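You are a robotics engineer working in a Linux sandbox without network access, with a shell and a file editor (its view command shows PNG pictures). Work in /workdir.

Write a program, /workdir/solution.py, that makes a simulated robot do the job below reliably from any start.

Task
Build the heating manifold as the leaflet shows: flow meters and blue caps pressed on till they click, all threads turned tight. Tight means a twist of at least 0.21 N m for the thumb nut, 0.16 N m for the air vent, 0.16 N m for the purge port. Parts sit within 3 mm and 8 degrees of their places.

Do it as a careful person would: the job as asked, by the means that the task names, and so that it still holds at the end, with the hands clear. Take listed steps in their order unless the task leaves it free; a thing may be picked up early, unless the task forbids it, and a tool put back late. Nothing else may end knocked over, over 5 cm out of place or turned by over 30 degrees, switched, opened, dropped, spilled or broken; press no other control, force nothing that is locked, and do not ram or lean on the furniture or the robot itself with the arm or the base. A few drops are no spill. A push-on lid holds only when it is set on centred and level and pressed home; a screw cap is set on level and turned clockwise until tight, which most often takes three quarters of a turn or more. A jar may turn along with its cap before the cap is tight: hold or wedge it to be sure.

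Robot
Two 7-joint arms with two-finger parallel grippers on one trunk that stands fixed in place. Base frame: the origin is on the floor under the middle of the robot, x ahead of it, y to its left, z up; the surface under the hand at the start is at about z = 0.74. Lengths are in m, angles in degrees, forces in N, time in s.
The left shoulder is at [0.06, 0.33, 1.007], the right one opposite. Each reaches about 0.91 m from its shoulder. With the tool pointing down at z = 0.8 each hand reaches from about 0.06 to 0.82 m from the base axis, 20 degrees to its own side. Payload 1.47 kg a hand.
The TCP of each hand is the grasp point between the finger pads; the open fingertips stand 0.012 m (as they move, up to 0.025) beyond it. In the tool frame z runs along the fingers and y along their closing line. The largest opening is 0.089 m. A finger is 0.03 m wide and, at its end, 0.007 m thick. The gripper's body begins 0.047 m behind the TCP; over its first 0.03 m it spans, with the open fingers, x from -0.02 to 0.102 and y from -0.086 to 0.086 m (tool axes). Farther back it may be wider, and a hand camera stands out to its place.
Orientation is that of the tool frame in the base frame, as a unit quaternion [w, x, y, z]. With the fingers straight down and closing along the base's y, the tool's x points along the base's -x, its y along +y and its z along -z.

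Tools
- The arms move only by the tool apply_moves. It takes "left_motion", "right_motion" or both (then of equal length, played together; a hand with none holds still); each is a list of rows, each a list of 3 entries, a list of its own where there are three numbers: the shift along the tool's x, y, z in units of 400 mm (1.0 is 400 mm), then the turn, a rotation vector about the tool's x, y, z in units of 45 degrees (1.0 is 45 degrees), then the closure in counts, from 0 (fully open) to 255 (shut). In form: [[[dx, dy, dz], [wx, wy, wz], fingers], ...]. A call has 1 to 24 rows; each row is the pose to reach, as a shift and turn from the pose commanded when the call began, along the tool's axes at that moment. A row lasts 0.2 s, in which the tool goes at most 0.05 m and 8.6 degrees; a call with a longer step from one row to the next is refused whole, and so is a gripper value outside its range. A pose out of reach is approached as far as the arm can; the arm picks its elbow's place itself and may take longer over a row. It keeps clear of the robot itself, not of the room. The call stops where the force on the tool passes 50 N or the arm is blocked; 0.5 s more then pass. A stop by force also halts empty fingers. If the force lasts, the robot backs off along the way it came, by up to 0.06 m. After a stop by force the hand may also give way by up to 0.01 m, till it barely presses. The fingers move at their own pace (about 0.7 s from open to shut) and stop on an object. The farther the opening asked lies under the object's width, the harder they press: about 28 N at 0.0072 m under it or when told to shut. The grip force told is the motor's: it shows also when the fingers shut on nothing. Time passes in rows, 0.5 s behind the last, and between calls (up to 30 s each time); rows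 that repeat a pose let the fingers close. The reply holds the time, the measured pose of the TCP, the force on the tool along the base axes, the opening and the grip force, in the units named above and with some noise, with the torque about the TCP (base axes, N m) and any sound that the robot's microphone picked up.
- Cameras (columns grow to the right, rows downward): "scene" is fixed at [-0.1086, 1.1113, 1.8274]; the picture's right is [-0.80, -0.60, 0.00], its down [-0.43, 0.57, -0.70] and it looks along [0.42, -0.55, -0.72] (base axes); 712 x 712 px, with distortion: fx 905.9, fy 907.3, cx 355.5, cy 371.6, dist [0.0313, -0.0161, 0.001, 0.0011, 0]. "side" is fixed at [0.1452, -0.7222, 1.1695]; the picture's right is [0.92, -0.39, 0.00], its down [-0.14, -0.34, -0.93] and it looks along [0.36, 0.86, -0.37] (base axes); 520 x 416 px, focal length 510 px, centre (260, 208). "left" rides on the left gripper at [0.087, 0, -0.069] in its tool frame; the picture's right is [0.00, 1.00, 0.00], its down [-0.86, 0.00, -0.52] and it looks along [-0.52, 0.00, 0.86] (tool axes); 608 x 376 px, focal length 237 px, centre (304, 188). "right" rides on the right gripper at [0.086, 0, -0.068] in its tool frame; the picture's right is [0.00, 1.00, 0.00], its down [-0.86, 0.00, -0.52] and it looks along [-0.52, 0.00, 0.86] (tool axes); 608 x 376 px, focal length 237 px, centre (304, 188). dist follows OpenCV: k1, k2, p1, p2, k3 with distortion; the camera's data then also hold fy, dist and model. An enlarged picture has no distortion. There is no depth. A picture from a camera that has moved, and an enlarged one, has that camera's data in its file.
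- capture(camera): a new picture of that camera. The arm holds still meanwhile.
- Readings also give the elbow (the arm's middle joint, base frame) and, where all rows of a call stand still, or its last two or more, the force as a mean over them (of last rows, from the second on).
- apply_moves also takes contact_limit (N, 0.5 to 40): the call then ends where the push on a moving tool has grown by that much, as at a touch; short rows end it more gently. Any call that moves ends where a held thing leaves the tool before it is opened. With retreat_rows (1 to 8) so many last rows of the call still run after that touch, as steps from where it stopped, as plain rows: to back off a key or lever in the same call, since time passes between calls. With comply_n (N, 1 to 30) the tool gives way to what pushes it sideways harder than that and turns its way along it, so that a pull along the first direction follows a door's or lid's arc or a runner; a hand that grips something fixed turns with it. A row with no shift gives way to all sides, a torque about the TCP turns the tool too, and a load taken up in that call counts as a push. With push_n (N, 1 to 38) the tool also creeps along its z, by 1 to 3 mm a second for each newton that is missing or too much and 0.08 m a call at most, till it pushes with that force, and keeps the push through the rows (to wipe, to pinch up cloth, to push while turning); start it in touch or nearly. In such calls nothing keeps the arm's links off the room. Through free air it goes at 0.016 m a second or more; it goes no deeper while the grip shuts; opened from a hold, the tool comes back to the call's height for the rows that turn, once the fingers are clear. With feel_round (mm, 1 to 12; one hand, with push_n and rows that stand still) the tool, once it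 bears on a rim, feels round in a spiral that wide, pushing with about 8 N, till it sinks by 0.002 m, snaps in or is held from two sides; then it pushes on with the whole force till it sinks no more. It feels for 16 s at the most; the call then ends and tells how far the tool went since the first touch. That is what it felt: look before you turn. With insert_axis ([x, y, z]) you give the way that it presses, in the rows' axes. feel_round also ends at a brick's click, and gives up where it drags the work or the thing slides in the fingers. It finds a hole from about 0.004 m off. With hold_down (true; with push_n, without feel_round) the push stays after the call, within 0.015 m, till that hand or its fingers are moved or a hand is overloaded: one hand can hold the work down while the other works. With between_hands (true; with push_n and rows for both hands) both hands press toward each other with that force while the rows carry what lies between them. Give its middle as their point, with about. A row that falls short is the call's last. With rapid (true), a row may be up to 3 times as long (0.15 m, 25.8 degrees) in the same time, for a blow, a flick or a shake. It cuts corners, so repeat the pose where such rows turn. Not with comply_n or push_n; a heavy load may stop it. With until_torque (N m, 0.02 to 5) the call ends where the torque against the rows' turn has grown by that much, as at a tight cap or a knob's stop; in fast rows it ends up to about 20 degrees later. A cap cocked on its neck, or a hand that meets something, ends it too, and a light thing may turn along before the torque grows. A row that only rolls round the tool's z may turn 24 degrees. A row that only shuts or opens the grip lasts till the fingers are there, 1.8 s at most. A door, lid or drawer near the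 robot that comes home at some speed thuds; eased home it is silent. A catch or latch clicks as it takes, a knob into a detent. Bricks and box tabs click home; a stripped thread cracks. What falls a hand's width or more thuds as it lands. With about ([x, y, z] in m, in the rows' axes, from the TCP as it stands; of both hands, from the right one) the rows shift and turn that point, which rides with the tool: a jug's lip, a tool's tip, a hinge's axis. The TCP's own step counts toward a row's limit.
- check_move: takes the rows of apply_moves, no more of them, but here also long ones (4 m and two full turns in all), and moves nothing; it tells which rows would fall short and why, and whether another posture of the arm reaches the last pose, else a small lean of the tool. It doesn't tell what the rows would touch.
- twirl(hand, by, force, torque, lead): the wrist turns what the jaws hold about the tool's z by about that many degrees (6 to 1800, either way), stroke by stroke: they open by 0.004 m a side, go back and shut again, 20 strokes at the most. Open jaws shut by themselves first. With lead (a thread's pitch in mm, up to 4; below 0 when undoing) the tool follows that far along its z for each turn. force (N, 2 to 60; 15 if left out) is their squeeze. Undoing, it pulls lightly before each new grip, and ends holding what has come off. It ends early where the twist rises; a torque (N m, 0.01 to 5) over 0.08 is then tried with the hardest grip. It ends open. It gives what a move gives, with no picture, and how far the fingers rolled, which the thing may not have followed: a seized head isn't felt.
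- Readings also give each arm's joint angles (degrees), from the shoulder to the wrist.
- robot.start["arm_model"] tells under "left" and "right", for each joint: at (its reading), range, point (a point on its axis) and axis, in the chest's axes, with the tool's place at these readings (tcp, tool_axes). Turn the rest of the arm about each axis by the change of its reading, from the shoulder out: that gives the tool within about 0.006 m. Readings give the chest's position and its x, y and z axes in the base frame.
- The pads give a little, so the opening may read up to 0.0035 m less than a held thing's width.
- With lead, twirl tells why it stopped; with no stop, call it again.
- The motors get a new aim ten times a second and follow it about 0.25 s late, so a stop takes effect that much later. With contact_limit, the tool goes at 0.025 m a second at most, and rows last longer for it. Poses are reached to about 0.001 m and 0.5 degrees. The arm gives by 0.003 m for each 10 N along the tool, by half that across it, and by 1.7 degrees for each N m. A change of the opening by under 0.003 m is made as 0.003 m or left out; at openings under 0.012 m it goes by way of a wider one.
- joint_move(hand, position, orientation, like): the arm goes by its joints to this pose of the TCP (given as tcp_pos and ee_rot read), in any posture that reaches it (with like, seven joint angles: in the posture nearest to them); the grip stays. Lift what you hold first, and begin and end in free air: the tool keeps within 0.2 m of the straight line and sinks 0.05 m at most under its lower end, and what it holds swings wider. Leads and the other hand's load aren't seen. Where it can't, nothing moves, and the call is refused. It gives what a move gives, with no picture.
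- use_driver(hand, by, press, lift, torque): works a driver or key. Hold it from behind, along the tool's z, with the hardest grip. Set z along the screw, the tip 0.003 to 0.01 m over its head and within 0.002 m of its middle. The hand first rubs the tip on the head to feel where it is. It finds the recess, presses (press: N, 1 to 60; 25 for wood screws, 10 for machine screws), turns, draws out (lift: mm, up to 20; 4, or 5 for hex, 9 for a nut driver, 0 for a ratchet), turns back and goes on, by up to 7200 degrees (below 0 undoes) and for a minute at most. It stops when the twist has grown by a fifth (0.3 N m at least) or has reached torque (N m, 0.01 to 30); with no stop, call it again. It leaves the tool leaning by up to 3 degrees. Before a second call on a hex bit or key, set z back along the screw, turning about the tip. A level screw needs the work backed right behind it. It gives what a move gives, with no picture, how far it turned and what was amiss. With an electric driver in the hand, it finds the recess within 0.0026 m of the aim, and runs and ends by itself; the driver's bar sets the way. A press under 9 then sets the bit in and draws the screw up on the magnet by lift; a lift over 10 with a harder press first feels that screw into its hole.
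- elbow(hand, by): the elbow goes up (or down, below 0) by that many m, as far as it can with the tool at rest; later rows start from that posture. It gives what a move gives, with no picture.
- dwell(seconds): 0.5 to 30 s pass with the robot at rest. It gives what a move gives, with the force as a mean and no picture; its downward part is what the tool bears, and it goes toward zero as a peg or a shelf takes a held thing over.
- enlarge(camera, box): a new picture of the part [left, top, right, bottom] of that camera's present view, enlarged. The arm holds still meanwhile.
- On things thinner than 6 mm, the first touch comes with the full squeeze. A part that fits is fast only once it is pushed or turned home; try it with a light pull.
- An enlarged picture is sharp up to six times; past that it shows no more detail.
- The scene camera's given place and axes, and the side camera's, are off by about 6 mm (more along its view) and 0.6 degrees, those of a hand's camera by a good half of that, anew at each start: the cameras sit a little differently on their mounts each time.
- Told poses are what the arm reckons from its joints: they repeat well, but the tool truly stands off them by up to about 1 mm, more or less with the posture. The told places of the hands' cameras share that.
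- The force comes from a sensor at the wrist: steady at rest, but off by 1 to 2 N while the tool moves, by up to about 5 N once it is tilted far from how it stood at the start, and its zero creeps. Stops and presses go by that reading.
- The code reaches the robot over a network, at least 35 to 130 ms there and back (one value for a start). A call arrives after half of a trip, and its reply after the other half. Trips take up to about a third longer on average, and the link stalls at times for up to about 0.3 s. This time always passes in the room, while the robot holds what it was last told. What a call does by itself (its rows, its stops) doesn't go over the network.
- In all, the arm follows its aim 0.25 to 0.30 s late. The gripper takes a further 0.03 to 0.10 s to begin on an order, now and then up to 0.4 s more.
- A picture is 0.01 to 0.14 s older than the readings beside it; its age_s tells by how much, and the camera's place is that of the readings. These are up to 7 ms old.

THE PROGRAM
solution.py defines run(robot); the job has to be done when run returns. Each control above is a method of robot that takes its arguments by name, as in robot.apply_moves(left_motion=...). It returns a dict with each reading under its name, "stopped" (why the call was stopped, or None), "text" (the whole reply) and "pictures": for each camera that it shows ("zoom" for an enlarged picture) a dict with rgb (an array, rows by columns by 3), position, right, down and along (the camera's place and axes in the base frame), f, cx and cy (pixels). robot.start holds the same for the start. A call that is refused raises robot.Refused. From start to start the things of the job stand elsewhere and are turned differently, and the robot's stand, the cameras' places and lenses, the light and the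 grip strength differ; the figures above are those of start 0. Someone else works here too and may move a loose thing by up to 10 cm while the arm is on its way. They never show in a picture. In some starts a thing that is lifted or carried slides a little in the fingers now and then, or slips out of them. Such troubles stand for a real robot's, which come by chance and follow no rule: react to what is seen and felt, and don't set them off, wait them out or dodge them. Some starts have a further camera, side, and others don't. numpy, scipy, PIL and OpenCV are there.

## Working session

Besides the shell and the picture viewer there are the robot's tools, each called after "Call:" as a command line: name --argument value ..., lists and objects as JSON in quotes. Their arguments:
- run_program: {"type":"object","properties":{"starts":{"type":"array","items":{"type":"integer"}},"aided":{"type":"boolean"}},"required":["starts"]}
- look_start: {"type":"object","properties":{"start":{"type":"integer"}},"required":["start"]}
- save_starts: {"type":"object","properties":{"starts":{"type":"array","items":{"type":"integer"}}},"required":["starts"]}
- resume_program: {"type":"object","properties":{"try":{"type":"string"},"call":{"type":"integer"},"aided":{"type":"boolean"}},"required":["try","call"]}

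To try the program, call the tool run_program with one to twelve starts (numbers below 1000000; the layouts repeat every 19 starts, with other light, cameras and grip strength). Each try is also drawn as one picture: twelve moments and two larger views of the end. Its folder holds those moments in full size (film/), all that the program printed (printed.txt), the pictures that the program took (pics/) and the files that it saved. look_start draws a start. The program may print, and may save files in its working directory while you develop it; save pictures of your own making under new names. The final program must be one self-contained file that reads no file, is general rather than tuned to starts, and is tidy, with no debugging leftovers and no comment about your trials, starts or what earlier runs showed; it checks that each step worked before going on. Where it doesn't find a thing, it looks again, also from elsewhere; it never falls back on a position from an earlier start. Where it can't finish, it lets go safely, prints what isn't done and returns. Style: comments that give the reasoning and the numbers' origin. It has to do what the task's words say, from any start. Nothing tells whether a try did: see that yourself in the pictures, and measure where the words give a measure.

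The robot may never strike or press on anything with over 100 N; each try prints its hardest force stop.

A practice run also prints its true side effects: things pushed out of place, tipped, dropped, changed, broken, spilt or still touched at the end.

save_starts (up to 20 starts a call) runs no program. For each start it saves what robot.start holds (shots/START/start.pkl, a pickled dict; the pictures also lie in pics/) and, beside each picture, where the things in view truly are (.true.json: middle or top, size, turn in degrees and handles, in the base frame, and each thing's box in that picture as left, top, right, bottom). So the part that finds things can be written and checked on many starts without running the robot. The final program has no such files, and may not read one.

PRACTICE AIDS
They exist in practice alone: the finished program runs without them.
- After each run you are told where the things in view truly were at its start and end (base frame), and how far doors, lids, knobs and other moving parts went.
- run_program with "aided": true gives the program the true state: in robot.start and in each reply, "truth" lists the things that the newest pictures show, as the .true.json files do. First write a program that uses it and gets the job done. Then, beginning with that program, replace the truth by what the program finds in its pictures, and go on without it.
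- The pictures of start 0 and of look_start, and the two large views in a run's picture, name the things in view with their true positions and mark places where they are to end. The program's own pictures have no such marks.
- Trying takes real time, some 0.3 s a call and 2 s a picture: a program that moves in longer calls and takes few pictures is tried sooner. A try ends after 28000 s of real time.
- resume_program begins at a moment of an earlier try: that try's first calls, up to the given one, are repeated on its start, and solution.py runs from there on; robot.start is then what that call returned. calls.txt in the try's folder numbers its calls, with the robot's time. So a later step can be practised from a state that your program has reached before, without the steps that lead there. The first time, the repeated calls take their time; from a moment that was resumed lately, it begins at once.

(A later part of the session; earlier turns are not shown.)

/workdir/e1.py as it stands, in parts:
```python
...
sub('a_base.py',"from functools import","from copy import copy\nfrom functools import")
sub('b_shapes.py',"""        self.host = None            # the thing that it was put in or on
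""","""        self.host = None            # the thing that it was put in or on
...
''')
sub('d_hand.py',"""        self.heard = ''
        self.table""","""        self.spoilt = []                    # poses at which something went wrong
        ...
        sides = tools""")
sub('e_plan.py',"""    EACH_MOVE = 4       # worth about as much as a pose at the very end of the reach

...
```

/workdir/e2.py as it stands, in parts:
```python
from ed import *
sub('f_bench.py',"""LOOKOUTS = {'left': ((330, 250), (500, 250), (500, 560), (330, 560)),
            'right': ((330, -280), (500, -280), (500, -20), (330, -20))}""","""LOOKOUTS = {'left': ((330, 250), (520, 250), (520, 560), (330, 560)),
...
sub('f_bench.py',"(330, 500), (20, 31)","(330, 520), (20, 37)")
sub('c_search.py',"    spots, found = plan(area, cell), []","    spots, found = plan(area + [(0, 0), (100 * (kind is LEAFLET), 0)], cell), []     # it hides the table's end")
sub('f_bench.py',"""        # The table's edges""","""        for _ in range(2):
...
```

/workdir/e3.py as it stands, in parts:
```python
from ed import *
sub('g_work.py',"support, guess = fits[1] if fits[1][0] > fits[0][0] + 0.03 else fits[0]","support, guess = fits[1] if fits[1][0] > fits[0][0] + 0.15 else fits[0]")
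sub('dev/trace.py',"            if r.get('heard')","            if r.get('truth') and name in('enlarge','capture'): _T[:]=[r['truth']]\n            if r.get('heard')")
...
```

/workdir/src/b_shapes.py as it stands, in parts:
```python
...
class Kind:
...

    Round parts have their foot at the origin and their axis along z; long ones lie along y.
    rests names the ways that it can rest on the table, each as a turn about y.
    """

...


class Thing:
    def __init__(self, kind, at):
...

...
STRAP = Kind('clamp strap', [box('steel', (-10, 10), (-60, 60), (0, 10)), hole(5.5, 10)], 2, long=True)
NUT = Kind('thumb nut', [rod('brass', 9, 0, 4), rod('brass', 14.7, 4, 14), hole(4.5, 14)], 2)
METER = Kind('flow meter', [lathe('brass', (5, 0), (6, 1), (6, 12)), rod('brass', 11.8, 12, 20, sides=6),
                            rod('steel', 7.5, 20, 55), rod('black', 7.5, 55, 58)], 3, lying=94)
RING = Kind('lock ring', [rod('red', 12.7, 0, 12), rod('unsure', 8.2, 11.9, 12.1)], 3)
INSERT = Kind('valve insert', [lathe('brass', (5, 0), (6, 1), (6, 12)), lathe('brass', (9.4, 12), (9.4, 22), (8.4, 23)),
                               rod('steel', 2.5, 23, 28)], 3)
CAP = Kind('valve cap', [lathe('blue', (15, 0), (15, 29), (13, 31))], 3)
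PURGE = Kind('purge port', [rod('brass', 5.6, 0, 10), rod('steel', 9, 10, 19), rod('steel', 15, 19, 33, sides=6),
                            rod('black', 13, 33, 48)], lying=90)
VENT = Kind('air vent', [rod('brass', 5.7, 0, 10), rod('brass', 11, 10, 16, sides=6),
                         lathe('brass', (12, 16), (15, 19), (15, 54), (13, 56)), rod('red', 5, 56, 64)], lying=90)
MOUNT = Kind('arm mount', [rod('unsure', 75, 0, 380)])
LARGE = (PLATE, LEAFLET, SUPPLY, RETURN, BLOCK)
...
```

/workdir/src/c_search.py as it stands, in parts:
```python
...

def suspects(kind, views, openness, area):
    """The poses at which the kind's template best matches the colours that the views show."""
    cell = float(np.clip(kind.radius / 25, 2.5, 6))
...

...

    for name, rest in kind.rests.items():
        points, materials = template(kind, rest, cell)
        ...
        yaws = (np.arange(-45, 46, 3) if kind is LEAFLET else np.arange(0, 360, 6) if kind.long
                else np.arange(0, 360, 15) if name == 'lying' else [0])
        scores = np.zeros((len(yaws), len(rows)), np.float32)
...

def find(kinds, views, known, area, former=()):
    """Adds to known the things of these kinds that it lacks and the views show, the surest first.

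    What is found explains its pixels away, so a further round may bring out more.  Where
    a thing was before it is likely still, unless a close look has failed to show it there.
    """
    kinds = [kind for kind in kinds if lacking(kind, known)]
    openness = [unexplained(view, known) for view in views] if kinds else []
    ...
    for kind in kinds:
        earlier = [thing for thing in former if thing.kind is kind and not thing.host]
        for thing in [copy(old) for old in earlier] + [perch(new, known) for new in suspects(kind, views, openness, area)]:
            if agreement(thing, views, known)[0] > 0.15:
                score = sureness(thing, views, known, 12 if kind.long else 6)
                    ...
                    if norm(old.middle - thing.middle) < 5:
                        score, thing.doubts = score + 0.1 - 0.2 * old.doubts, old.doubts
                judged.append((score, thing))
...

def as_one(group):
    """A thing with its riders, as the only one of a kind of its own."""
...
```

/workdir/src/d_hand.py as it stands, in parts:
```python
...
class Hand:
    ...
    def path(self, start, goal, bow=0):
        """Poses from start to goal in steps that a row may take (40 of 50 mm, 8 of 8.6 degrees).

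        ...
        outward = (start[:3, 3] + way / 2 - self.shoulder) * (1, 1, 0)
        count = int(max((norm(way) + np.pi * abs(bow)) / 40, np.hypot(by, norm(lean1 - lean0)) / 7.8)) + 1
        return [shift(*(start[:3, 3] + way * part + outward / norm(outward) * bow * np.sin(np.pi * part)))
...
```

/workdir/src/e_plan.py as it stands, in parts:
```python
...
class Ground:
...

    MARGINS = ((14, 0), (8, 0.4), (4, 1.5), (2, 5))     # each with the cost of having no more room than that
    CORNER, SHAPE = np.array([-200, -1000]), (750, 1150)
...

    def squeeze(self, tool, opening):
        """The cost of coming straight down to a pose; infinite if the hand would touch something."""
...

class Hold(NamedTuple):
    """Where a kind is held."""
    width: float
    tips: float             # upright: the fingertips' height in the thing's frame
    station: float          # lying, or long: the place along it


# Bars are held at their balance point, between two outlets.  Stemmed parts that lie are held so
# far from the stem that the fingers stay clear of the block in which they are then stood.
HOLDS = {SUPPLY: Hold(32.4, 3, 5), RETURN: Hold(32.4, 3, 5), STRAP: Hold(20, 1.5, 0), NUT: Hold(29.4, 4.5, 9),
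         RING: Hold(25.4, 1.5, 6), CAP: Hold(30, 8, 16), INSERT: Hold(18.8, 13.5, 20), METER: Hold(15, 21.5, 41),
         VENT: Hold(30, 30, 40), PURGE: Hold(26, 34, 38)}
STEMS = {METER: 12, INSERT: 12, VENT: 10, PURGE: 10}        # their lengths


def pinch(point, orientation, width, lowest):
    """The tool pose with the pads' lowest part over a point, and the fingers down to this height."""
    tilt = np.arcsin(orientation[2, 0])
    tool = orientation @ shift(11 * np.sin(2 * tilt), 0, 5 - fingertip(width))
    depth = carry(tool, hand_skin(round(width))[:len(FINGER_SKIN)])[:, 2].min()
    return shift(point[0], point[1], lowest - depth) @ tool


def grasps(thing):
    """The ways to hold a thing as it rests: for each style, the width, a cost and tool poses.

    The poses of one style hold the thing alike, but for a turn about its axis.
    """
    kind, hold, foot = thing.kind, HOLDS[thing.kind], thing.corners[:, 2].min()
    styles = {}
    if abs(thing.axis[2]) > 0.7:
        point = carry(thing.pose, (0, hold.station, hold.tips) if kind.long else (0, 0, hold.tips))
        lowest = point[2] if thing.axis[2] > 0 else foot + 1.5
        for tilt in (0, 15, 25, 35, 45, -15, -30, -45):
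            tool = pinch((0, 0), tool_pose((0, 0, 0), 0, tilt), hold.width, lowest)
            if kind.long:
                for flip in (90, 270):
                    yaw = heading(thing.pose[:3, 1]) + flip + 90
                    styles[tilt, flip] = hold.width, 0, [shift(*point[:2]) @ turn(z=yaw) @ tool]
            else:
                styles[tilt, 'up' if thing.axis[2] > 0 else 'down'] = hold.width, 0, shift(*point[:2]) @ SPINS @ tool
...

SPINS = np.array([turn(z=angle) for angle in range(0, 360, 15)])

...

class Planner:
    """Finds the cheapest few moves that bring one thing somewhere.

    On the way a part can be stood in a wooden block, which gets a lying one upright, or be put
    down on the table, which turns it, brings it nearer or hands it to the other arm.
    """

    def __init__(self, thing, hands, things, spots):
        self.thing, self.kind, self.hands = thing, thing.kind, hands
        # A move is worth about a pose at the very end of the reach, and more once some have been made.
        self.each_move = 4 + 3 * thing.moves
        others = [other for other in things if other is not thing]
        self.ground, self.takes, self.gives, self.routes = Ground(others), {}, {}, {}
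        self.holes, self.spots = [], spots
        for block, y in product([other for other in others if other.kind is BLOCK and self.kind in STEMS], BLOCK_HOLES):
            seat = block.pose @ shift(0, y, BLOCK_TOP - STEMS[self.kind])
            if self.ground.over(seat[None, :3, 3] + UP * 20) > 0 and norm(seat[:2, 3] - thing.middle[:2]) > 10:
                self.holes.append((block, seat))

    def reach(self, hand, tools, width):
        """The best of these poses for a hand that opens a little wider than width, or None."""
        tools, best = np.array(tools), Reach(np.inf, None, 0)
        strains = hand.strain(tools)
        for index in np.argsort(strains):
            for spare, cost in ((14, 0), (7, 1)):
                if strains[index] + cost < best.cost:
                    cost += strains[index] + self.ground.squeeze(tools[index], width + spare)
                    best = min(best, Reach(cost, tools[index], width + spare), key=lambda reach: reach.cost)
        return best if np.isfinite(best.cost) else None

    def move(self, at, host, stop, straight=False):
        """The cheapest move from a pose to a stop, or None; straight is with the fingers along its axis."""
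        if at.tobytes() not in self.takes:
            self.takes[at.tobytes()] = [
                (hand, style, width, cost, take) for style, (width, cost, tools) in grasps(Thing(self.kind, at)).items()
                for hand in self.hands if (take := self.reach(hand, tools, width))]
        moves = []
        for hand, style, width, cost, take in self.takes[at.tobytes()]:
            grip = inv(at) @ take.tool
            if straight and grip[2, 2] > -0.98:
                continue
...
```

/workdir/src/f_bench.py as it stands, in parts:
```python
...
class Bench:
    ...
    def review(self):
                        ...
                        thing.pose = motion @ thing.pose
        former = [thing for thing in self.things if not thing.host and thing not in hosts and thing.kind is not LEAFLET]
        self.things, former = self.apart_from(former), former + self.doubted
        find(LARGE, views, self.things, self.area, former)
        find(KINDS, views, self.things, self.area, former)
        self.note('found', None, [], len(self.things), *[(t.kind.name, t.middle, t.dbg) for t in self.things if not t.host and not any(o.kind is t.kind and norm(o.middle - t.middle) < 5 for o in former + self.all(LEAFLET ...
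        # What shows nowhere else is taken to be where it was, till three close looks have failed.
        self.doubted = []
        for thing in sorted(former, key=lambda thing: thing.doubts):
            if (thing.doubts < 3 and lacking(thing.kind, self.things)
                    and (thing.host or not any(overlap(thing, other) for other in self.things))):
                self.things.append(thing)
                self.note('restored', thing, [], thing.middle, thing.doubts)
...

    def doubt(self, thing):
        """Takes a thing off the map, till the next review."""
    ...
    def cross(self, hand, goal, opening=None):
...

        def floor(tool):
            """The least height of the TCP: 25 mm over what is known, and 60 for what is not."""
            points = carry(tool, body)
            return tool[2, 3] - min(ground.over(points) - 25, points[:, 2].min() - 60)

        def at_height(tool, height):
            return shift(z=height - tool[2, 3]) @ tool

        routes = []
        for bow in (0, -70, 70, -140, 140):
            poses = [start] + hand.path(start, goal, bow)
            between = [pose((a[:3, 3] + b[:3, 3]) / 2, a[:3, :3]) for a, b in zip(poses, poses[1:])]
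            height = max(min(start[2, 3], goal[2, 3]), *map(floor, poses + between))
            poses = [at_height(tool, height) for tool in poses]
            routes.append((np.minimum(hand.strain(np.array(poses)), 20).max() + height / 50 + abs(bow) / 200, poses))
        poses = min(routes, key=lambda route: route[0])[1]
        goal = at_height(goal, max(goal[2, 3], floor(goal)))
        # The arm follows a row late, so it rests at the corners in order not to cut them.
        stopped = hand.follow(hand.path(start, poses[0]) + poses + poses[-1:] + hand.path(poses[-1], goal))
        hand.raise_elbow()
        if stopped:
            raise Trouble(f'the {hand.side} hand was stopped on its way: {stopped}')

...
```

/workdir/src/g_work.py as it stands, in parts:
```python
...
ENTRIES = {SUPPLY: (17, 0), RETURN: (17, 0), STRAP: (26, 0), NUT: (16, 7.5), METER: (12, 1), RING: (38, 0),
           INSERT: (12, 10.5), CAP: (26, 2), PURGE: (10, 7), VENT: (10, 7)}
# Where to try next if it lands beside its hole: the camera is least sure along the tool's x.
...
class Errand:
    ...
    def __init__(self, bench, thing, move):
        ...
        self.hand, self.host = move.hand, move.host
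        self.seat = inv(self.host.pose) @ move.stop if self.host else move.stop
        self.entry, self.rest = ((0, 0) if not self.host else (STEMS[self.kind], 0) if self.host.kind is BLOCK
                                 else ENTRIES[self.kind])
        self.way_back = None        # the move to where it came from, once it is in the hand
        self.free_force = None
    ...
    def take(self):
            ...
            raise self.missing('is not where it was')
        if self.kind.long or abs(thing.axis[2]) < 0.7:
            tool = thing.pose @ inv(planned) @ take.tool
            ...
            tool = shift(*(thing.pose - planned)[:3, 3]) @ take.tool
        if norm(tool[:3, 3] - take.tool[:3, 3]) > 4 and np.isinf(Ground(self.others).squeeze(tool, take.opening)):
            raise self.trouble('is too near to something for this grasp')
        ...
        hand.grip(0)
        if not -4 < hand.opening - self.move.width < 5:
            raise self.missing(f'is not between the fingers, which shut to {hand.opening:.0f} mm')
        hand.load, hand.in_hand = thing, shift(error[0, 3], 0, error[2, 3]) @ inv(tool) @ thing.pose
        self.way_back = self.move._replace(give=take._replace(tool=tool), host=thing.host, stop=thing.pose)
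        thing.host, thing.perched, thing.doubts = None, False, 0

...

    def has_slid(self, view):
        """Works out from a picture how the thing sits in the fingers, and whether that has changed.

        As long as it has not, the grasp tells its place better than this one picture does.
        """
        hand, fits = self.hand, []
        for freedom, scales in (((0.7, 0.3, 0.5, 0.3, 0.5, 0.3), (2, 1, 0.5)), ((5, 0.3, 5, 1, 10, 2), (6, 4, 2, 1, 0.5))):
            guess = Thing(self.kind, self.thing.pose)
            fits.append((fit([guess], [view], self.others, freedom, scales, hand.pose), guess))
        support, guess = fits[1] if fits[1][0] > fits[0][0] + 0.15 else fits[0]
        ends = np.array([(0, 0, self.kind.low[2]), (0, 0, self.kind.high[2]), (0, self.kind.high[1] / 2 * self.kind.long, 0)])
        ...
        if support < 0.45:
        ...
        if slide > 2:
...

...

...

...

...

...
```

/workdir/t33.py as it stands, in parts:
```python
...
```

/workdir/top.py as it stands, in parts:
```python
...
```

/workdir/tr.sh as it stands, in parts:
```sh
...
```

View /workdir/v/a.png

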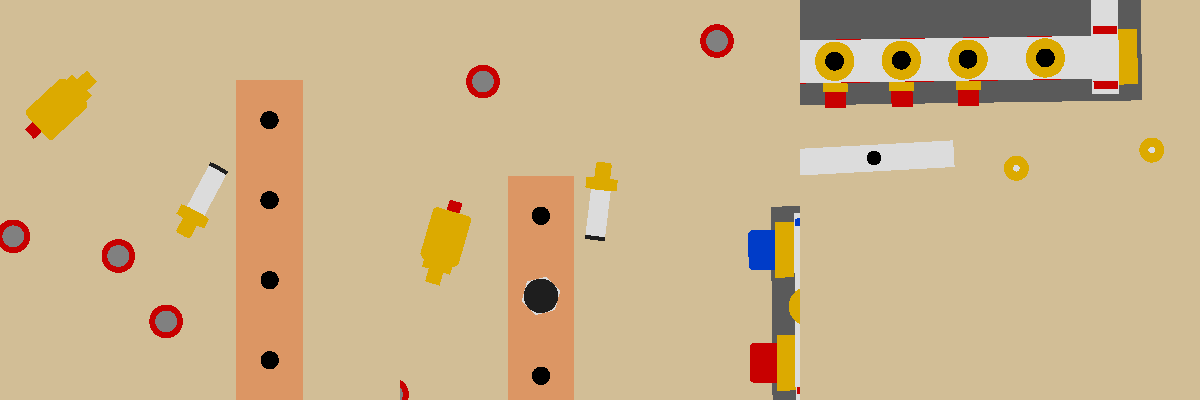

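```bash
cd /workdir
cat > e4.py <<'E'
from ed import *
cut('b_shapes.py',"    rests names the ways","class Thing:",'''    rests gives the ways that it can rest on the table as turns about y, the usual one first.
    """

    def __init__(self, name, solids, count=1, long=False, rests=(0,)):
        self.name, self.solids, self.count, self.long = name, solids, count, long
        self.corners = np.vstack([solid.corners for solid in solids])
        self.low, self.high = self.corners.min(0), self.corners.max(0)
        self.middle = np.array([0, 0, (self.low[2] + self.high[2]) / 2])
        self.radius = norm(self.corners - self.middle, axis=1).max()
        turned = [turn(y=angle) @ shift(*-self.middle) for angle in rests]
        self.rests = [shift(z=-carry(rest, self.corners)[:, 2].min()) @ rest for rest in turned]


def lies(at):
    """Whether a thing at this pose is on its side."""
    return abs(at[2, 2]) < 0.7


''')
sub('b_shapes.py',"rod('brass', 14.7, 4, 14), hole(4.5, 14)], 2)","rod('brass', 14.7, 4, 14), hole(4.5, 14), hole(5, 0)],\n           2, rests=(0, 90, 180))")
sub('b_shapes.py',"3, lying=94)","3, rests=(94, 0, 180))")
sub('b_shapes.py',"rod('unsure', 8.2, 11.9, 12.1)], 3)","rod('unsure', 8.2, -0.1, 12.1)], 3, rests=(0, 90))")
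sub('b_shapes.py',"rod('steel', 2.5, 23, 28)], 3)","rod('steel', 2.5, 23, 28)], 3, rests=(0, 90))")
sub('b_shapes.py',"(13, 31))], 3)","(13, 31)), hole(11, 0)], 3, rests=(0, 90, 180))")
sub('b_shapes.py',"33, 48)], lying=90)","33, 48)], rests=(90, 0, 180))")
sub('b_shapes.py',"56, 64)], lying=90)","56, 64)],\n            rests=(90, 0))")

sub('c_search.py','''def suspects(kind, views, openness, area):
    """The poses at which the kind's template best matches the colours that the views show."""''','''def suspects(kind, rests, views, openness, area):
    """The poses at which the kind's templates best match the colours that the views show."""''')
sub('c_search.py',"for name, rest in kind.rests.items():","for rest in rests:")
sub('c_search.py',"if name == 'lying' else","if lies(rest) else")
sub('c_search.py',"def find(kinds, views, known, area, former=()):","def find(kinds, views, known, area, former=None):")
sub('c_search.py',"""    What is found explains its pixels away, so a further round may bring out more.  Where
    a thing was before it is likely still, unless a close look has failed to show it there.
""","""    What is found explains its pixels away, so a further round may bring out more.
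    With former, things are known to have been elsewhere and may have tumbled.  Those places
    are tried too, but count for less if a close look has failed to show the thing there.
""")
cut('c_search.py',"        earlier = [thing for thing in former","            if agreement(thing","""        earlier = [thing for thing in former or () if thing.kind is kind and not thing.host]
        guesses = suspects(kind, kind.rests[:1] if former is None else kind.rests, views, openness, area)
        for thing in [copy(old) for old in earlier] + [perch(guess, known) for guess in guesses]:
""")
sub('c_search.py',"score + 0.1 - 0.2 * old.doubts","score - 0.12 * old.doubts")
sub('c_search.py',"def as_one(group):",'''def identify(thing, views, others):
    """The likeliest way that a thing rests near where it seems to be, from close views; and how sure that is."""
    area = thing.middle[:2] + np.array([[-45], [45]])
    guesses = suspects(thing.kind, thing.kind.rests, views, [unexplained(view, others) for view in views], area)
    guesses += [Thing(thing.kind, shift(*guess.middle) @ turn(z=180) @ shift(*-guess.middle) @ guess.pose)
                for guess in guesses if lies(guess.pose)]
    judged = [(sureness(guess, views, others, 6), guess) for guess in [copy(thing)] + [perch(guess, others) for guess in guesses]
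              if agreement(guess, views, others)[0] > 0.15]
    DBG[:] = sorted([(s, round(angle_between(g.axis, UP)), round(heading(g.axis))) for s, g in judged], reverse=True)[:4]
    return max(judged, key=lambda pair: pair[0], default=(0, thing))
DBG=[]


def as_one(group):''')

sub('d_hand.py',"np.hypot(by, norm(lean1 - lean0)) / 7.8)","(abs(by) + norm(lean1 - lean0)) / 8.2)")
sub('d_hand.py',"(norm(way) + np.pi * abs(bow)) / 40,","(norm(way) + np.pi * abs(bow)) / 32,")
sub('d_hand.py',"(40 of 50 mm, 8 of 8.6 degrees)","(32 of 50 mm, 8.2 of 8.6 degrees)")

cut('f_bench.py',"        former = [thing for thing in self.things if not thing.host and thing not in hosts","        # What shows nowhere","""        former = [thing for thing in self.things if not thing.host and thing not in hosts and thing.kind is not LEAFLET
                  and sureness(copy(thing), views, self.apart_from([thing]), 2) < 0.35]
        self.note('gone', None, [], *[(t.kind.name, t.middle) for t in former])
        self.things, former = self.apart_from(former), former + self.doubted
        for thing in find(LARGE, views, self.things, self.area, former) + find(KINDS, views, self.things, self.area, former):
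            self.note('found', thing, [], thing.middle, angle_between(thing.axis, UP), thing.dbg)
            if not thing.kind.long and not self.examine(thing):
                thing.doubts += 1
                self.things.remove(thing)
                former.append(thing)
""")
sub('f_bench.py',"    def doubt(self, thing):",'''    def examine(self, thing):
        """Looks closely from two sides at a thing that may have tumbled; returns whether it is there."""
        others, views, spot = self.apart_from([thing]), [], thing.middle
        tools = np.array([shift(*spot) @ tool_pose((0, 0, 0), yaw, tilt) @ shift(z=-120)
                          for yaw in range(0, 360, 30) for tilt in (-30, 0, 20)])
        sights = carry(inv(shift(*spot)), (tools @ self.hands[0].mount)[:, :3, 3])
        sights /= norm(sights, axis=1, keepdims=True)
        # Best is a clear view from 35 degrees off the vertical, and then one from across that.
        costs = 20 * np.isfinite(cast(spot + UP, sights, others)[0]) + 8 * abs(sights[:, 2] - 0.82)
        for _ in range(2):
            options = [(costs + np.minimum(hand.strain(tools), 50), hand) for hand in self.hands]
            totals, hand = min(options, key=lambda option: option[0].min() - 2 * (bool(views) and option[1] is views[0].hand))
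            self.travel(hand, tools[totals.argmin()], FULL_OPENING)
            hand.grip(FULL_OPENING)
            views.append(hand.close_up(spot + skin((-35, 35), (-35, 35), (-5, 5), 70)))
            costs = costs + 15 * np.maximum(sights @ sights[totals.argmin()] - 0.65, 0)
        sure, best = identify(thing, views, others)
        if sure > 0.25:
            thing.pose, thing.perched = best.pose, best.perched
        self.note('examine', thing, views, thing.middle, *DBG)
        return sure > 0.25

    def doubt(self, thing):''')
cut('f_bench.py',"        def floor(tool):","        hand.raise_elbow()",'''        def floor(tool):
            """The least height of the TCP.  A load is carried low, so that it has not far to fall."""
            points = carry(tool, body)
            return tool[2, 3] - min(ground.over(points) - 20, points[:, 2].min() - (30 if hand.load else 60))

        def at_height(tool, height):
            return shift(z=height - tool[2, 3]) @ tool

        routes = []
        for bow in (0, -70, 70, -140, 140):
            poses = [start] + hand.path(start, goal, bow)
            between = [pose((a[:3, 3] + b[:3, 3]) / 2, a[:3, :3]) for a, b in zip(poses, poses[1:])] + [goal]
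            floors = np.maximum([floor(tool) for tool in poses], [floor(tool) for tool in between])
            # The arm follows a row late and cuts corners, so it climbs a row early, by 35 mm a row.
            rows = abs(np.subtract.outer(*[np.arange(len(poses))] * 2))
            heights = np.maximum((floors - 35 * np.maximum(rows - 1, 0)).max(1), 0 if hand.load else min(start[2, 3], goal[2, 3]))
            poses = list(map(at_height, poses, heights))
            routes.append((np.minimum(hand.strain(np.array(poses)), 20).max() + heights.mean() / 25 + abs(bow) / 200, poses))
        poses = min(routes, key=lambda route: route[0])[1]
        goal = at_height(goal, max(goal[2, 3], floor(goal)))
        stopped = hand.follow(hand.path(start, poses[0]) + poses + poses[-1:] + hand.path(poses[-1], goal))
''')

cut('e_plan.py',"    MARGINS = ","    CORNER","    MARGINS = ((14, 0), (8, 0.4), (4, 1.5), (2, 5), (0, 20))    # each with the cost of having no more room than that\n")
cut('e_plan.py',"    def squeeze(","class Hold",'''    def squeeze(self, tool, opening, least=2):
        """The cost of coming straight down to a pose; infinite if the hand has less than the least room."""
        points = carry(tool, hand_skin(round(opening)))
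        if self.over(points, least) < 0.5:
            return np.inf
        return next(cost for margin, cost in self.MARGINS if self.over(points, margin) >= 0.5)


''')
cut('e_plan.py',"class Hold","SPINS = np",'''class Hold(NamedTuple):
    """Where a kind is held, and how it may be let go."""
    tips: float             # upright: the fingertips' height in the thing's frame
    station: float          # lying, or long: the place along it
    topple: float = 1       # let go leaning by this much, it still falls upright: its shape tells


# Bars are held at their balance point, between two outlets.  Parts that lie are held so far
# from the foot that the fingers stay clear of what they are then stood on.
HOLDS = {SUPPLY: Hold(3, 5), RETURN: Hold(3, 5), STRAP: Hold(1.5, 0), NUT: Hold(4.5, 9, 62), RING: Hold(1.5, 6, 50),
         CAP: Hold(8, 24, 20), INSERT: Hold(13.5, 22), METER: Hold(21.5, 41), VENT: Hold(30, 40), PURGE: Hold(34, 38)}
STEMS = {METER: 12, INSERT: 12, VENT: 10, PURGE: 10}        # their lengths


def lowest_tip(tool, opening):
    return carry(tool, hand_skin(round(opening))[:len(FINGER_SKIN)])[:, 2].min()


def pinch(thing, point, orientation, lowest, offset=0, width=None):
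    """The tool pose with the pads' lowest part over a point and the fingers down to this height,
    and how wide the thing is between them there."""
    def place(width):
        tool = orientation @ shift(11 * np.sin(2 * np.arcsin(orientation[2, 0])) + offset, 0, 5 - fingertip(width))
        return shift(point[0], point[1], lowest - lowest_tip(tool, width)) @ tool

    if not width:
        width, seen_from = 0, inv(place(25))
        for solid in thing.kind.solids:
            core = carry(thing.pose, np.outer(np.linspace(*np.sort(solid.corners[:, 2])[[0, -1]], 12), UP))
            x, _, z = carry(seen_from, core).T
            if ((abs(x) < 16) & (abs(z - fingertip(25) + 20) < 21) & (core[:, 2] > lowest - 0.5)).any():
                width = max(width, 2 * norm(solid.corners[:, :2], axis=1).max())
    return place(width), width


def grasps(thing, tight):
    """The ways to hold a thing as it rests: for each style, the width, a cost and tool poses.

    The poses of one style hold the thing alike, but for a turn about its axis.
    In a tight place the fingers may also take it off its middle.
    """
    kind, hold, foot = thing.kind, HOLDS[thing.kind], thing.corners[:, 2].min()
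    offsets, styles = (0, -5, 5, -9, 9) if tight else (0,), {}
    if kind.long:
        for tilt, flip, offset in product((0, 15, 30, 45, -15, -30, -45), (0, 180), offsets):
            point = carry(thing.pose, (0, hold.station + offset * (4 if kind is STRAP else 1), hold.tips))
            orientation = tool_pose((0, 0, 0), heading(thing.pose[:3, 1]) + flip, tilt)
            tool, width = pinch(thing, point, orientation, point[2], width=20 if kind is STRAP else 32.4)
            styles[tilt, flip, offset] = width, abs(offset) / 3, [tool]
    elif not lies(thing.pose):
        upright = thing.axis[2] > 0
        point = carry(thing.pose, (0, 0, hold.tips if upright else hold.station + 8))
        centred = Thing(kind, shift(*-point[:2]) @ thing.pose)
        for tilt, offset in product((0, 15, 25, 35, 45, -15, -30, -45) + (() if upright else (58, -58)), offsets):
            tool, width = pinch(centred, (0, 0), tool_pose((0, 0, 0), 0, tilt), max(point[2], foot + 1.2), offset)
            styles[tilt, upright, offset, 'stands'] = width, abs(offset) / 3, shift(*point[:2]) @ SPINS @ tool
    else:
        alongs = (0, -22, -34, 8) if tight else (0, 8, -22)
        for tilt, flip in product((0, 20, 35, 45, 55, -20, -35, -45, -55), (0, 180)):
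            yaw, cost = heading(thing.axis) + flip, max(abs(tilt) - 45, 0) / 10
            for along in [along for along in alongs if 6 <= hold.station + along <= kind.high[2] - 5]:
                point = carry(thing.pose, (0, 0, hold.station + along))
                tool, width = pinch(thing, point, tool_pose((0, 0, 0), yaw, tilt), max(foot + 1.2, point[2] - 12))
                styles[tilt, flip, along] = width, cost + 2 * (tilt < 0) + 2 * bool(along), [tool]
            for offset in offsets if abs(tilt) < 50 else ():        # end to end, for where there is no room beside it
                tool, width = pinch(thing, thing.middle, tool_pose((0, 0, 0), yaw + 90, tilt), foot + 1.2, offset, kind.high[2])
                styles[tilt, flip, offset, 'ends'] = width, 3 + abs(offset) / 3, [tool]
    return {style: grasp for style, grasp in styles.items() if grasp[0] > 10}


''')
cut('e_plan.py',"class Planner:",None,'''class Planner:
    """Finds the cheapest few moves that bring one thing somewhere.

    On the way a part can be stood in a wooden block, which gets a lying one upright, or be put
    down on the table, which turns it, brings it nearer or hands it to the other arm.
    A tight plan makes do with less room round the fingers.
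    """

    def __init__(self, thing, hands, things, spots, tight=False):
        self.thing, self.kind, self.hands, self.spots, self.tight = thing, thing.kind, hands, spots, tight
        # A move is worth about a pose at the very end of the reach, and more once some have been made.
        self.each_move = 4 + 3 * thing.moves
        others = [other for other in things if other is not thing]
        self.ground, self.holes = Ground(others), []
        self.known_takes, self.known_releases, self.known_gives, self.known_routes = {}, {}, {}, {}
        for block, y in product([other for other in others if other.kind is BLOCK and self.kind in STEMS], BLOCK_HOLES):
            seat = block.pose @ shift(0, y, BLOCK_TOP - STEMS[self.kind])
            if self.ground.over(seat[None, :3, 3] + UP * 20) > 0 and norm(seat[:2, 3] - thing.middle[:2]) > 10:
                self.holes.append((block, seat))

    def reach(self, hand, tools, width, costs=0, tight=False):
        """The best of these poses for a hand that opens a little wider than width, or None."""
        tools, best = np.reshape(tools, (-1, 4, 4)), Reach(np.inf, None, 0)
        strains = hand.strain(tools) + costs
        for index in np.argsort(strains):
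            for spare, cost in ((14, 0), (7, 1), (4, 4))[:2 + tight]:
                if strains[index] + cost < best.cost:
                    cost += strains[index] + self.ground.squeeze(tools[index], width + spare, 0 if tight else 2)
                    best = min(best, Reach(cost, tools[index], width + spare), key=lambda reach: reach.cost)
        return best if np.isfinite(best.cost) else None

    def takes(self, at):
        if at.tobytes() not in self.known_takes:
            tight = self.tight and at is self.thing.pose
            self.known_takes[at.tobytes()] = [
                (hand, style, width, cost, take) for style, (width, cost, tools) in grasps(Thing(self.kind, at), tight).items()
                for hand in self.hands if (take := self.reach(hand, tools, width, tight=tight))]
        return self.known_takes[at.tobytes()]

    def releases(self, style, grip, width, slope):
        """The ways to let go over the origin so that the thing comes to rest with its axis at this slope.

        The hand tilts by 60 degrees at most, and its fingers need room over the table, so
        the last bit of a turn and a fall of up to 12 mm may be left to the thing's weight.
        """
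        if (style, slope) not in self.known_releases:
            found = self.known_releases[style, slope] = []
            for tilt in {style[0], *range(-60, 61, 15)}:
                tool = tool_pose((0, 0, 0), 0, tilt)
                held = Thing(self.kind, tool @ inv(grip))
                lean, foot = abs(angle_between(held.axis, UP) - slope), held.corners[:, 2].min()
                fall = max(1.1 + foot - lowest_tip(tool, width), 0)
                if lean < (25 if 45 < slope < 135 else HOLDS[self.kind].topple) and fall < (12 if self.kind is not INSERT or slope else 1):
                    found.append((lean / 10 + fall / 3, shift(*-held.middle[:2], fall - foot) @ tool))
        return self.known_releases[style, slope]

    def give(self, hand, style, grip, width, host, stop):
        """The best pose at which a hand with this hold leaves the thing at a stop, or None."""
        key = hand, style, stop.tobytes()
        if key not in self.known_gives:
            tools, costs = stop @ spins(self.kind) @ grip, 0
            if not host and not self.kind.long:
                tools, costs, over = [], [], shift(*carry(stop, self.kind.middle)[:2])
                for cost, tool in self.releases(style, grip, width, round(angle_between(stop[:3, 2], UP))):
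                    turns = [turn(z=heading(stop[:3, 2]) - heading((tool @ inv(grip))[:3, 2]))] if lies(stop) else SPINS
                    tools += list(over @ turns @ tool)
                    costs += [cost] * len(turns)
            self.known_gives[key] = self.reach(hand, tools, width, np.array(costs)) if len(tools) else None
        return self.known_gives[key]

    def move(self, at, host, stop, straight=False):
        """The cheapest move from a pose to a stop, or None; straight is with the fingers along its axis."""
        moves = []
        for hand, style, width, cost, take in self.takes(at):
            grip = inv(at) @ take.tool
            if (not straight or grip[2, 2] < -0.98) and (give := self.give(hand, style, grip, width, host, stop)):
                moves.append(Move(cost + take.cost + give.cost + self.each_move, hand, take, give, width, host, stop))
        return min(moves, key=lambda move: move.cost, default=None)

    def stops(self, rest):
        """Free places on the table for the thing to rest in this way."""
        yaws = range(0, 360, 45) if lies(rest) or self.kind.long else [0]
        points = Thing(self.kind, rest).from_above(4)[0] * (1.3, 1.3, 0)
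        places = [shift(*spot) @ turn(z=yaw) for spot in self.spots for yaw in yaws]
        free = [place for place in places if self.ground.over(carry(place, points)) >= 0]
        return [(None, place @ rest) for place in free[:120]]

    @cached_property
    def upright_stops(self):
        return self.holes + ([] if lies(self.kind.rests[0]) else self.stops(self.kind.rests[0]))

    @cached_property
    def lying_stops(self):
        """Not for nuts and rings, which would roll away."""
        return [stop for rest in self.kind.rests if lies(rest) and self.kind not in (NUT, RING) for stop in self.stops(rest)]

    def route(self, at, host, seat, count):
        """The cheapest way to a seat in exactly count moves: its cost and its first move."""
        if (at.tobytes(), count) not in self.known_routes:
            options = [(np.inf, None)]
            if count == 1:
                options += [(move.cost, move) for move in [self.move(at, host, seat, straight=True)] if move]
            for stop in self.upright_stops if count == 2 else self.lying_stops if count == 3 else []:
                if move := self.move(at, *stop):
                    detour = (norm(stop[1][:2, 3] - at[:2, 3]) + norm(stop[1][:2, 3] - seat[:2, 3])) / 500
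                    wobbly = 2 * (self.kind is INSERT and not stop[0])      # it stands on a thin stem
                    options.append((move.cost + detour + wobbly + self.route(stop[1], host, seat, count - 1)[0], move))
            self.known_routes[at.tobytes(), count] = min(options, key=lambda option: option[0])
        return self.known_routes[at.tobytes(), count]

    def toward(self, host, seat):
        """The cost and the first move of the best way to a seat; the move is None if there is no way."""
        best = np.inf, None
        for count in (1, 2, 3):
            if best[0] > count * (self.each_move + 2):
                best = min(best, self.route(self.thing.pose, host, seat, count), key=lambda option: option[0])
        return best

    def aside(self):
        """A move that just gets the thing away from where it is to where there is room, or None."""
        as_it_is = min(self.kind.rests, key=lambda rest: abs(rest[2, 2] - self.thing.axis[2]))
        moves = [move for stop in self.stops(as_it_is) if norm(stop[1][:2, 3] - self.thing.middle[:2]) > 80
                 and (move := self.move(self.thing.pose, *stop))]
        return min(moves, key=lambda move: move.cost - min(self.ground.room(move.stop[:3, 3]), 100) / 20, default=None)
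''')
sub('e_plan.py',"    def squeeze(",'''    def room(self, point):
        """How far it is from a point to the nearest thing."""
        return 2 * norm(np.argwhere(self.heights[0] > 0) - np.ravel(self.cells(point[None])), axis=1).min()

    def squeeze(''')

sub('g_work.py',"CAP: (26, 2)","CAP: (26, 2.2)")
sub('g_work.py',"        self.seat = inv(self.host.pose) @ move.stop if self.host else move.stop\n","""        self.grip = inv(thing.pose) @ move.take.tool
        # On the table the thing is let go as the planned hold has it, which may be leaning.
        self.seat = inv(self.host.pose) @ move.stop if self.host else move.give.tool @ inv(self.grip)
""")
sub('g_work.py',"if self.kind.long or abs(thing.axis[2]) < 0.7:","if self.kind.long or lies(thing.pose):")
sub('g_work.py',"squeeze(tool, take.opening)","squeeze(tool, take.opening, 0)")
sub('g_work.py',"if not -4 < hand.opening - self.move.width < 5:","if not -6 < hand.opening - self.move.width < 4:")
sub('g_work.py',"""        self.way_back = self.move._replace(give=take._replace(tool=tool), host=thing.host, stop=thing.pose)
""","""        there = take._replace(tool=tool)
        self.way_back = Errand(self.bench, thing, self.move._replace(take=there, give=there, host=thing.host, stop=thing.pose))
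""")
sub('g_work.py',"# the move to where it came from, once it is in the hand","# the errand to where it came from, once it is in the hand")
sub('g_work.py',"""                back = Errand(self.bench, thing, self.way_back)
                back.lower()
                back.let_go()
""","""                self.way_back.lower()
                self.way_back.let_go()
""")
cut('g_work.py',"    def has_slid(","    def line_up(",'''    def has_slid(self, view):
        """Works out from a picture whether the thing has slid in the fingers, and how it sits now.

        One picture does not tell a shift along its line of sight, but a thing slides the way
        that its weight pulls: down, or what was down when it was taken.  Short of that the
        grasp tells its place better than the picture does.
        """
        hand, thing, fits = self.hand, self.thing, []
        earlier = -hand.pose[:3, :3] @ self.move.take.tool[2, :3]
        for way, by in product([-UP] + [earlier] * int(earlier[2] > -0.8), (0, 3, 6, 9)):
            guess = Thing(self.kind, shift(*way * by) @ thing.pose)
            frame = shift(*hand.at) @ turn(*swing(UP, way))
            support = fit([guess], [view], self.others, (0.15, 0.15, 2, 0.2, 0.2, 0.2), (2, 1, 0.5), frame)
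            by = (guess.middle - thing.middle) @ way
            score = support * agreement(guess, [view], self.others)[0] * (1 - 0.015 * abs(by) - 0.1 * (by < -2))
            fits.append((score, support, by, way))
        _, support, by, way = max(fits, key=lambda entry: entry[0])
        self.note('hold', [view], support, by, way[2], *['%.1f:%.2f' % (entry[2], entry[0]) for entry in fits])
        if support < 0.45:
            raise self.trouble('sits badly in the fingers')
        if by > 1.8:
            thing.pose = shift(*way * by) @ thing.pose
            hand.in_hand = inv(hand.pose) @ thing.pose
        return by > 1.8

''')
cut('g_work.py',"    def lower(self):","    def regrip(",'''    def sink(self):
        """Lets the thing down with a light push: feeling its way at each edge, and quickly in between."""
        level = self.entry - 5
        while True:
            level = max(level, self.rest + 0.5)
            self.bear_down(lambda: self.height < level, 4, 1.5, 8 * bool(self.host and not self.kind.long))
            if not self.rest + 1.5 < self.height < level + 1.2:
                return
            self.hand.move(shift(z=self.rest - 1 - self.height) @ self.hand.pose, contact_limit=5)
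            if self.height < self.rest + 1.5:
                return
            level = min(level - 1.5, self.height - 3)

    def lower(self):
        """Brings the thing over its stop and lowers it till it rests there."""
        hand = self.hand
        self.bench.travel(hand, self.aim(self.entry + 20))
        for offset in SEARCH:
            self.line_up()
            hand.move(self.aim(self.entry + 4, offset))
            self.free_force = hand.force()
            self.sink()
            self.note('down', [], self.height, hand.force() - self.free_force, hand.opening)
            if self.height < self.rest + 2.5 or not self.host:
                return
            self.lift(self.entry + 6 - self.height)
        raise self.trouble('does not go in')

''')
sub('g_work.py',"            if not self.rest + 1.5 < self.height < level + 1.2:\n","            if level == self.rest + 0.5 or self.height > level + 1.2:\n")
sub('g_work.py',"tool = shift(*(self.thing.pose - self.move.stop)[:3, 3]) @ self.move.give.tool\n        if norm(tool[:3, 3] - hand.at) > 2 or angle_between(tool[:3, 2], hand.pose[:3, 2]) > 3:",
"""point = carry(self.thing.pose, (0, 0, HOLDS[self.kind].tips))
        tool = pinch(self.thing, point, pose(rotation=hand.pose[:3, :3]), point[2], width=self.move.width)[0]
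        if norm(tool[:3, 3] - hand.at) > 2:""")
cut('g_work.py',"        if not self.host:       # it may have rolled","        host_support","""        if not self.host:       # it may have rolled, and one that was turned over may have fallen either way
            turned = abs(self.grip[2, :3] @ self.move.take.tool[2, :3] - self.move.stop[2, 2]) > 0.5
            sure = sureness(thing, [view], self.others, 6)
            self.note('rests', [view], sure, turned, thing.middle - carry(self.stop, self.kind.middle))
            if (turned or sure < 0.45) and not self.bench.examine(thing):
                raise self.missing('has not stayed where it was put')
            return True
""")
sub('g_work.py',"""        thing.pose, thing.host = lined_up(hand.pose, hand.in_hand, self.stop, self.kind) @ hand.in_hand, self.host
""","""        thing.pose = lined_up(hand.pose, hand.in_hand, self.stop, self.kind) @ hand.in_hand if self.host else self.move.stop
        thing.host = self.host
""")
cut('g_work.py',"    def planner(","    def advance(",'''    def planner(self, thing, tight=False, without=None):
        return Planner(thing, self.hands, self.apart_from([without]), self.spots, tight)

    def choose(self, step, host):
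        """The thing to move next for a step, and how."""
        seat = host.pose @ step.seat
        loose = [thing for thing in self.all(step.kind) if not thing.step]
        if not loose:
            raise Trouble(f'no {step.kind.name} is in sight')
        loose = [thing for thing in loose if thing.host is host] or loose
        movable = [thing for thing in self.things if thing.kind in HOLDS and not thing.step]
        covers = {thing: [other for other in movable if lies_on(other, thing)] for thing in loose}
        for tight in (False, True):
            plans = [(*self.planner(thing, tight).toward(host, seat), thing) for thing in loose if not covers[thing]]
            _, move, thing = min(plans, key=lambda plan: plan[0], default=(np.inf, None, None))
            if move:
                return thing, move
            # None can be got there as it lies.  What is on it or in its way goes aside, or it does itself.
            for thing in loose:
                beside = (other for other in neighbours(thing, movable, 40)
                          if self.planner(thing, tight, other).takes(thing.pose))
                for other in covers[thing] or chain([thing], beside):
                    if move := self.planner(other, tight).aside():
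                        return other, move
        raise Trouble(f'there is no way to get at the {step.kind.name}')

''')
E
python3 e4.py && cat > t23.py <<'E'
from off import *
from multiprocessing import Pool
cv2.setNumThreads(1)
R=pickle.load(open('found.pkl','rb'))
class PH(Hand):
    def __init__(s,side): s.side=side; s.sign=1 if side=='left' else -1; s.shoulder=np.array(SHOULDERS[side]); s.spoilt=[]
def mk(K):
    F=Fitter.__new__(Fitter); F.things=K; F.hands=[PH('left'),PH('right')]
    hull=ConvexHull([t.middle[:2] for t in K if t.kind is not LEAFLET]).equations
    spots=grid(np.arange(180,800,50),np.arange(-490,900,50)); spots=spots[(spots@hull[:,:2].T+hull[:,2]).max(1)<0]
    F.spots=sorted(spots,key=lambda s:norm(s-(420,150))); return F
tl=lambda T:round(np.degrees(np.arcsin(T[2,0])))
def do(F,step):
    host=F.all(step.host)[0]; s=''; n=0; odd=False
    for it in range(6):
        try: t,m=F.choose(step,host)
        except Trouble: return s+' NONE',n,True
        n+=1; s+=' %s%s%s(%d/%d w%d %.0f+%.0f)'%('' if t.kind is step.kind else t.kind.name,m.hand.side[0],'P' if m.host is host else 'B' if m.host else 'T',tl(m.take.tool),tl(m.give.tool),m.width,m.take.cost,m.give.cost)
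        t.pose=m.stop; t.host=m.host; t.perched=False; t.moves+=1; odd|=m.take.cost>4 or m.give.cost>4
        if m.host is host: t.step=step; break
    return s,n,odd
def one(k):
    F=mk([Thing(NAME[n],p) for n,p in R[k][0]]); out=[]; N=0; t0=time.time()
    for t in F.things: t.perched=t.corners[:,2].min()>3
    for step in STEPS:
        s,n,odd=do(F,step); N+=n
        if odd or n>2: out.append(step.kind.name.split()[-1]+s)
        if 'NONE' in s: break
    print(k,N,'%.0fs'%(time.time()-t0),' | '.join(out),flush=True)
if __name__=='__main__': Pool(2).map(one,list(map(int,sys.argv[1:])) or range(19),1)
E
timeout 560 python3 t23.py 0 2 10 13 2>&1 | tail -20 | cut -c1-400
```

```text
2 26 62s meter lB(-35/59 w15 7+3) lP(0/0 w15 0+0) | meter lT(-20/-20 w23 6+0) rB(45/-49 w15 2+1) rP(0/0 w15 0+0)
0 31 75s meter lB(45/-49 w15 7+1) lP(0/0 w15 0+0) | meter lT(20/15 w15 7+1) rB(45/-49 w15 2+1) lP(0/0 w15 0+0) | vent lT(0/0 w30 0+0) rB(45/-45 w30 2+1) rP(0/0 w30 0+0)
13 30 29s meter lB(45/-49 w15 6+1) lP(0/0 w15 0+0) | vent lT(0/0 w30 0+0) rB(45/-45 w30 2+1) lP(0/0 w30 0+0)
10 29 61s meter lB(45/-49 w15 4+1) lP(0/0 w15 0+0) | meter lT(0/0 w15 0+0) rB(45/-49 w15 2+1) rP(0/0 w15 0+0) | meter lT(-20/0 w58 3+0) lB(45/-49 w15 2+1) lP(0/0 w15 0+0)
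```

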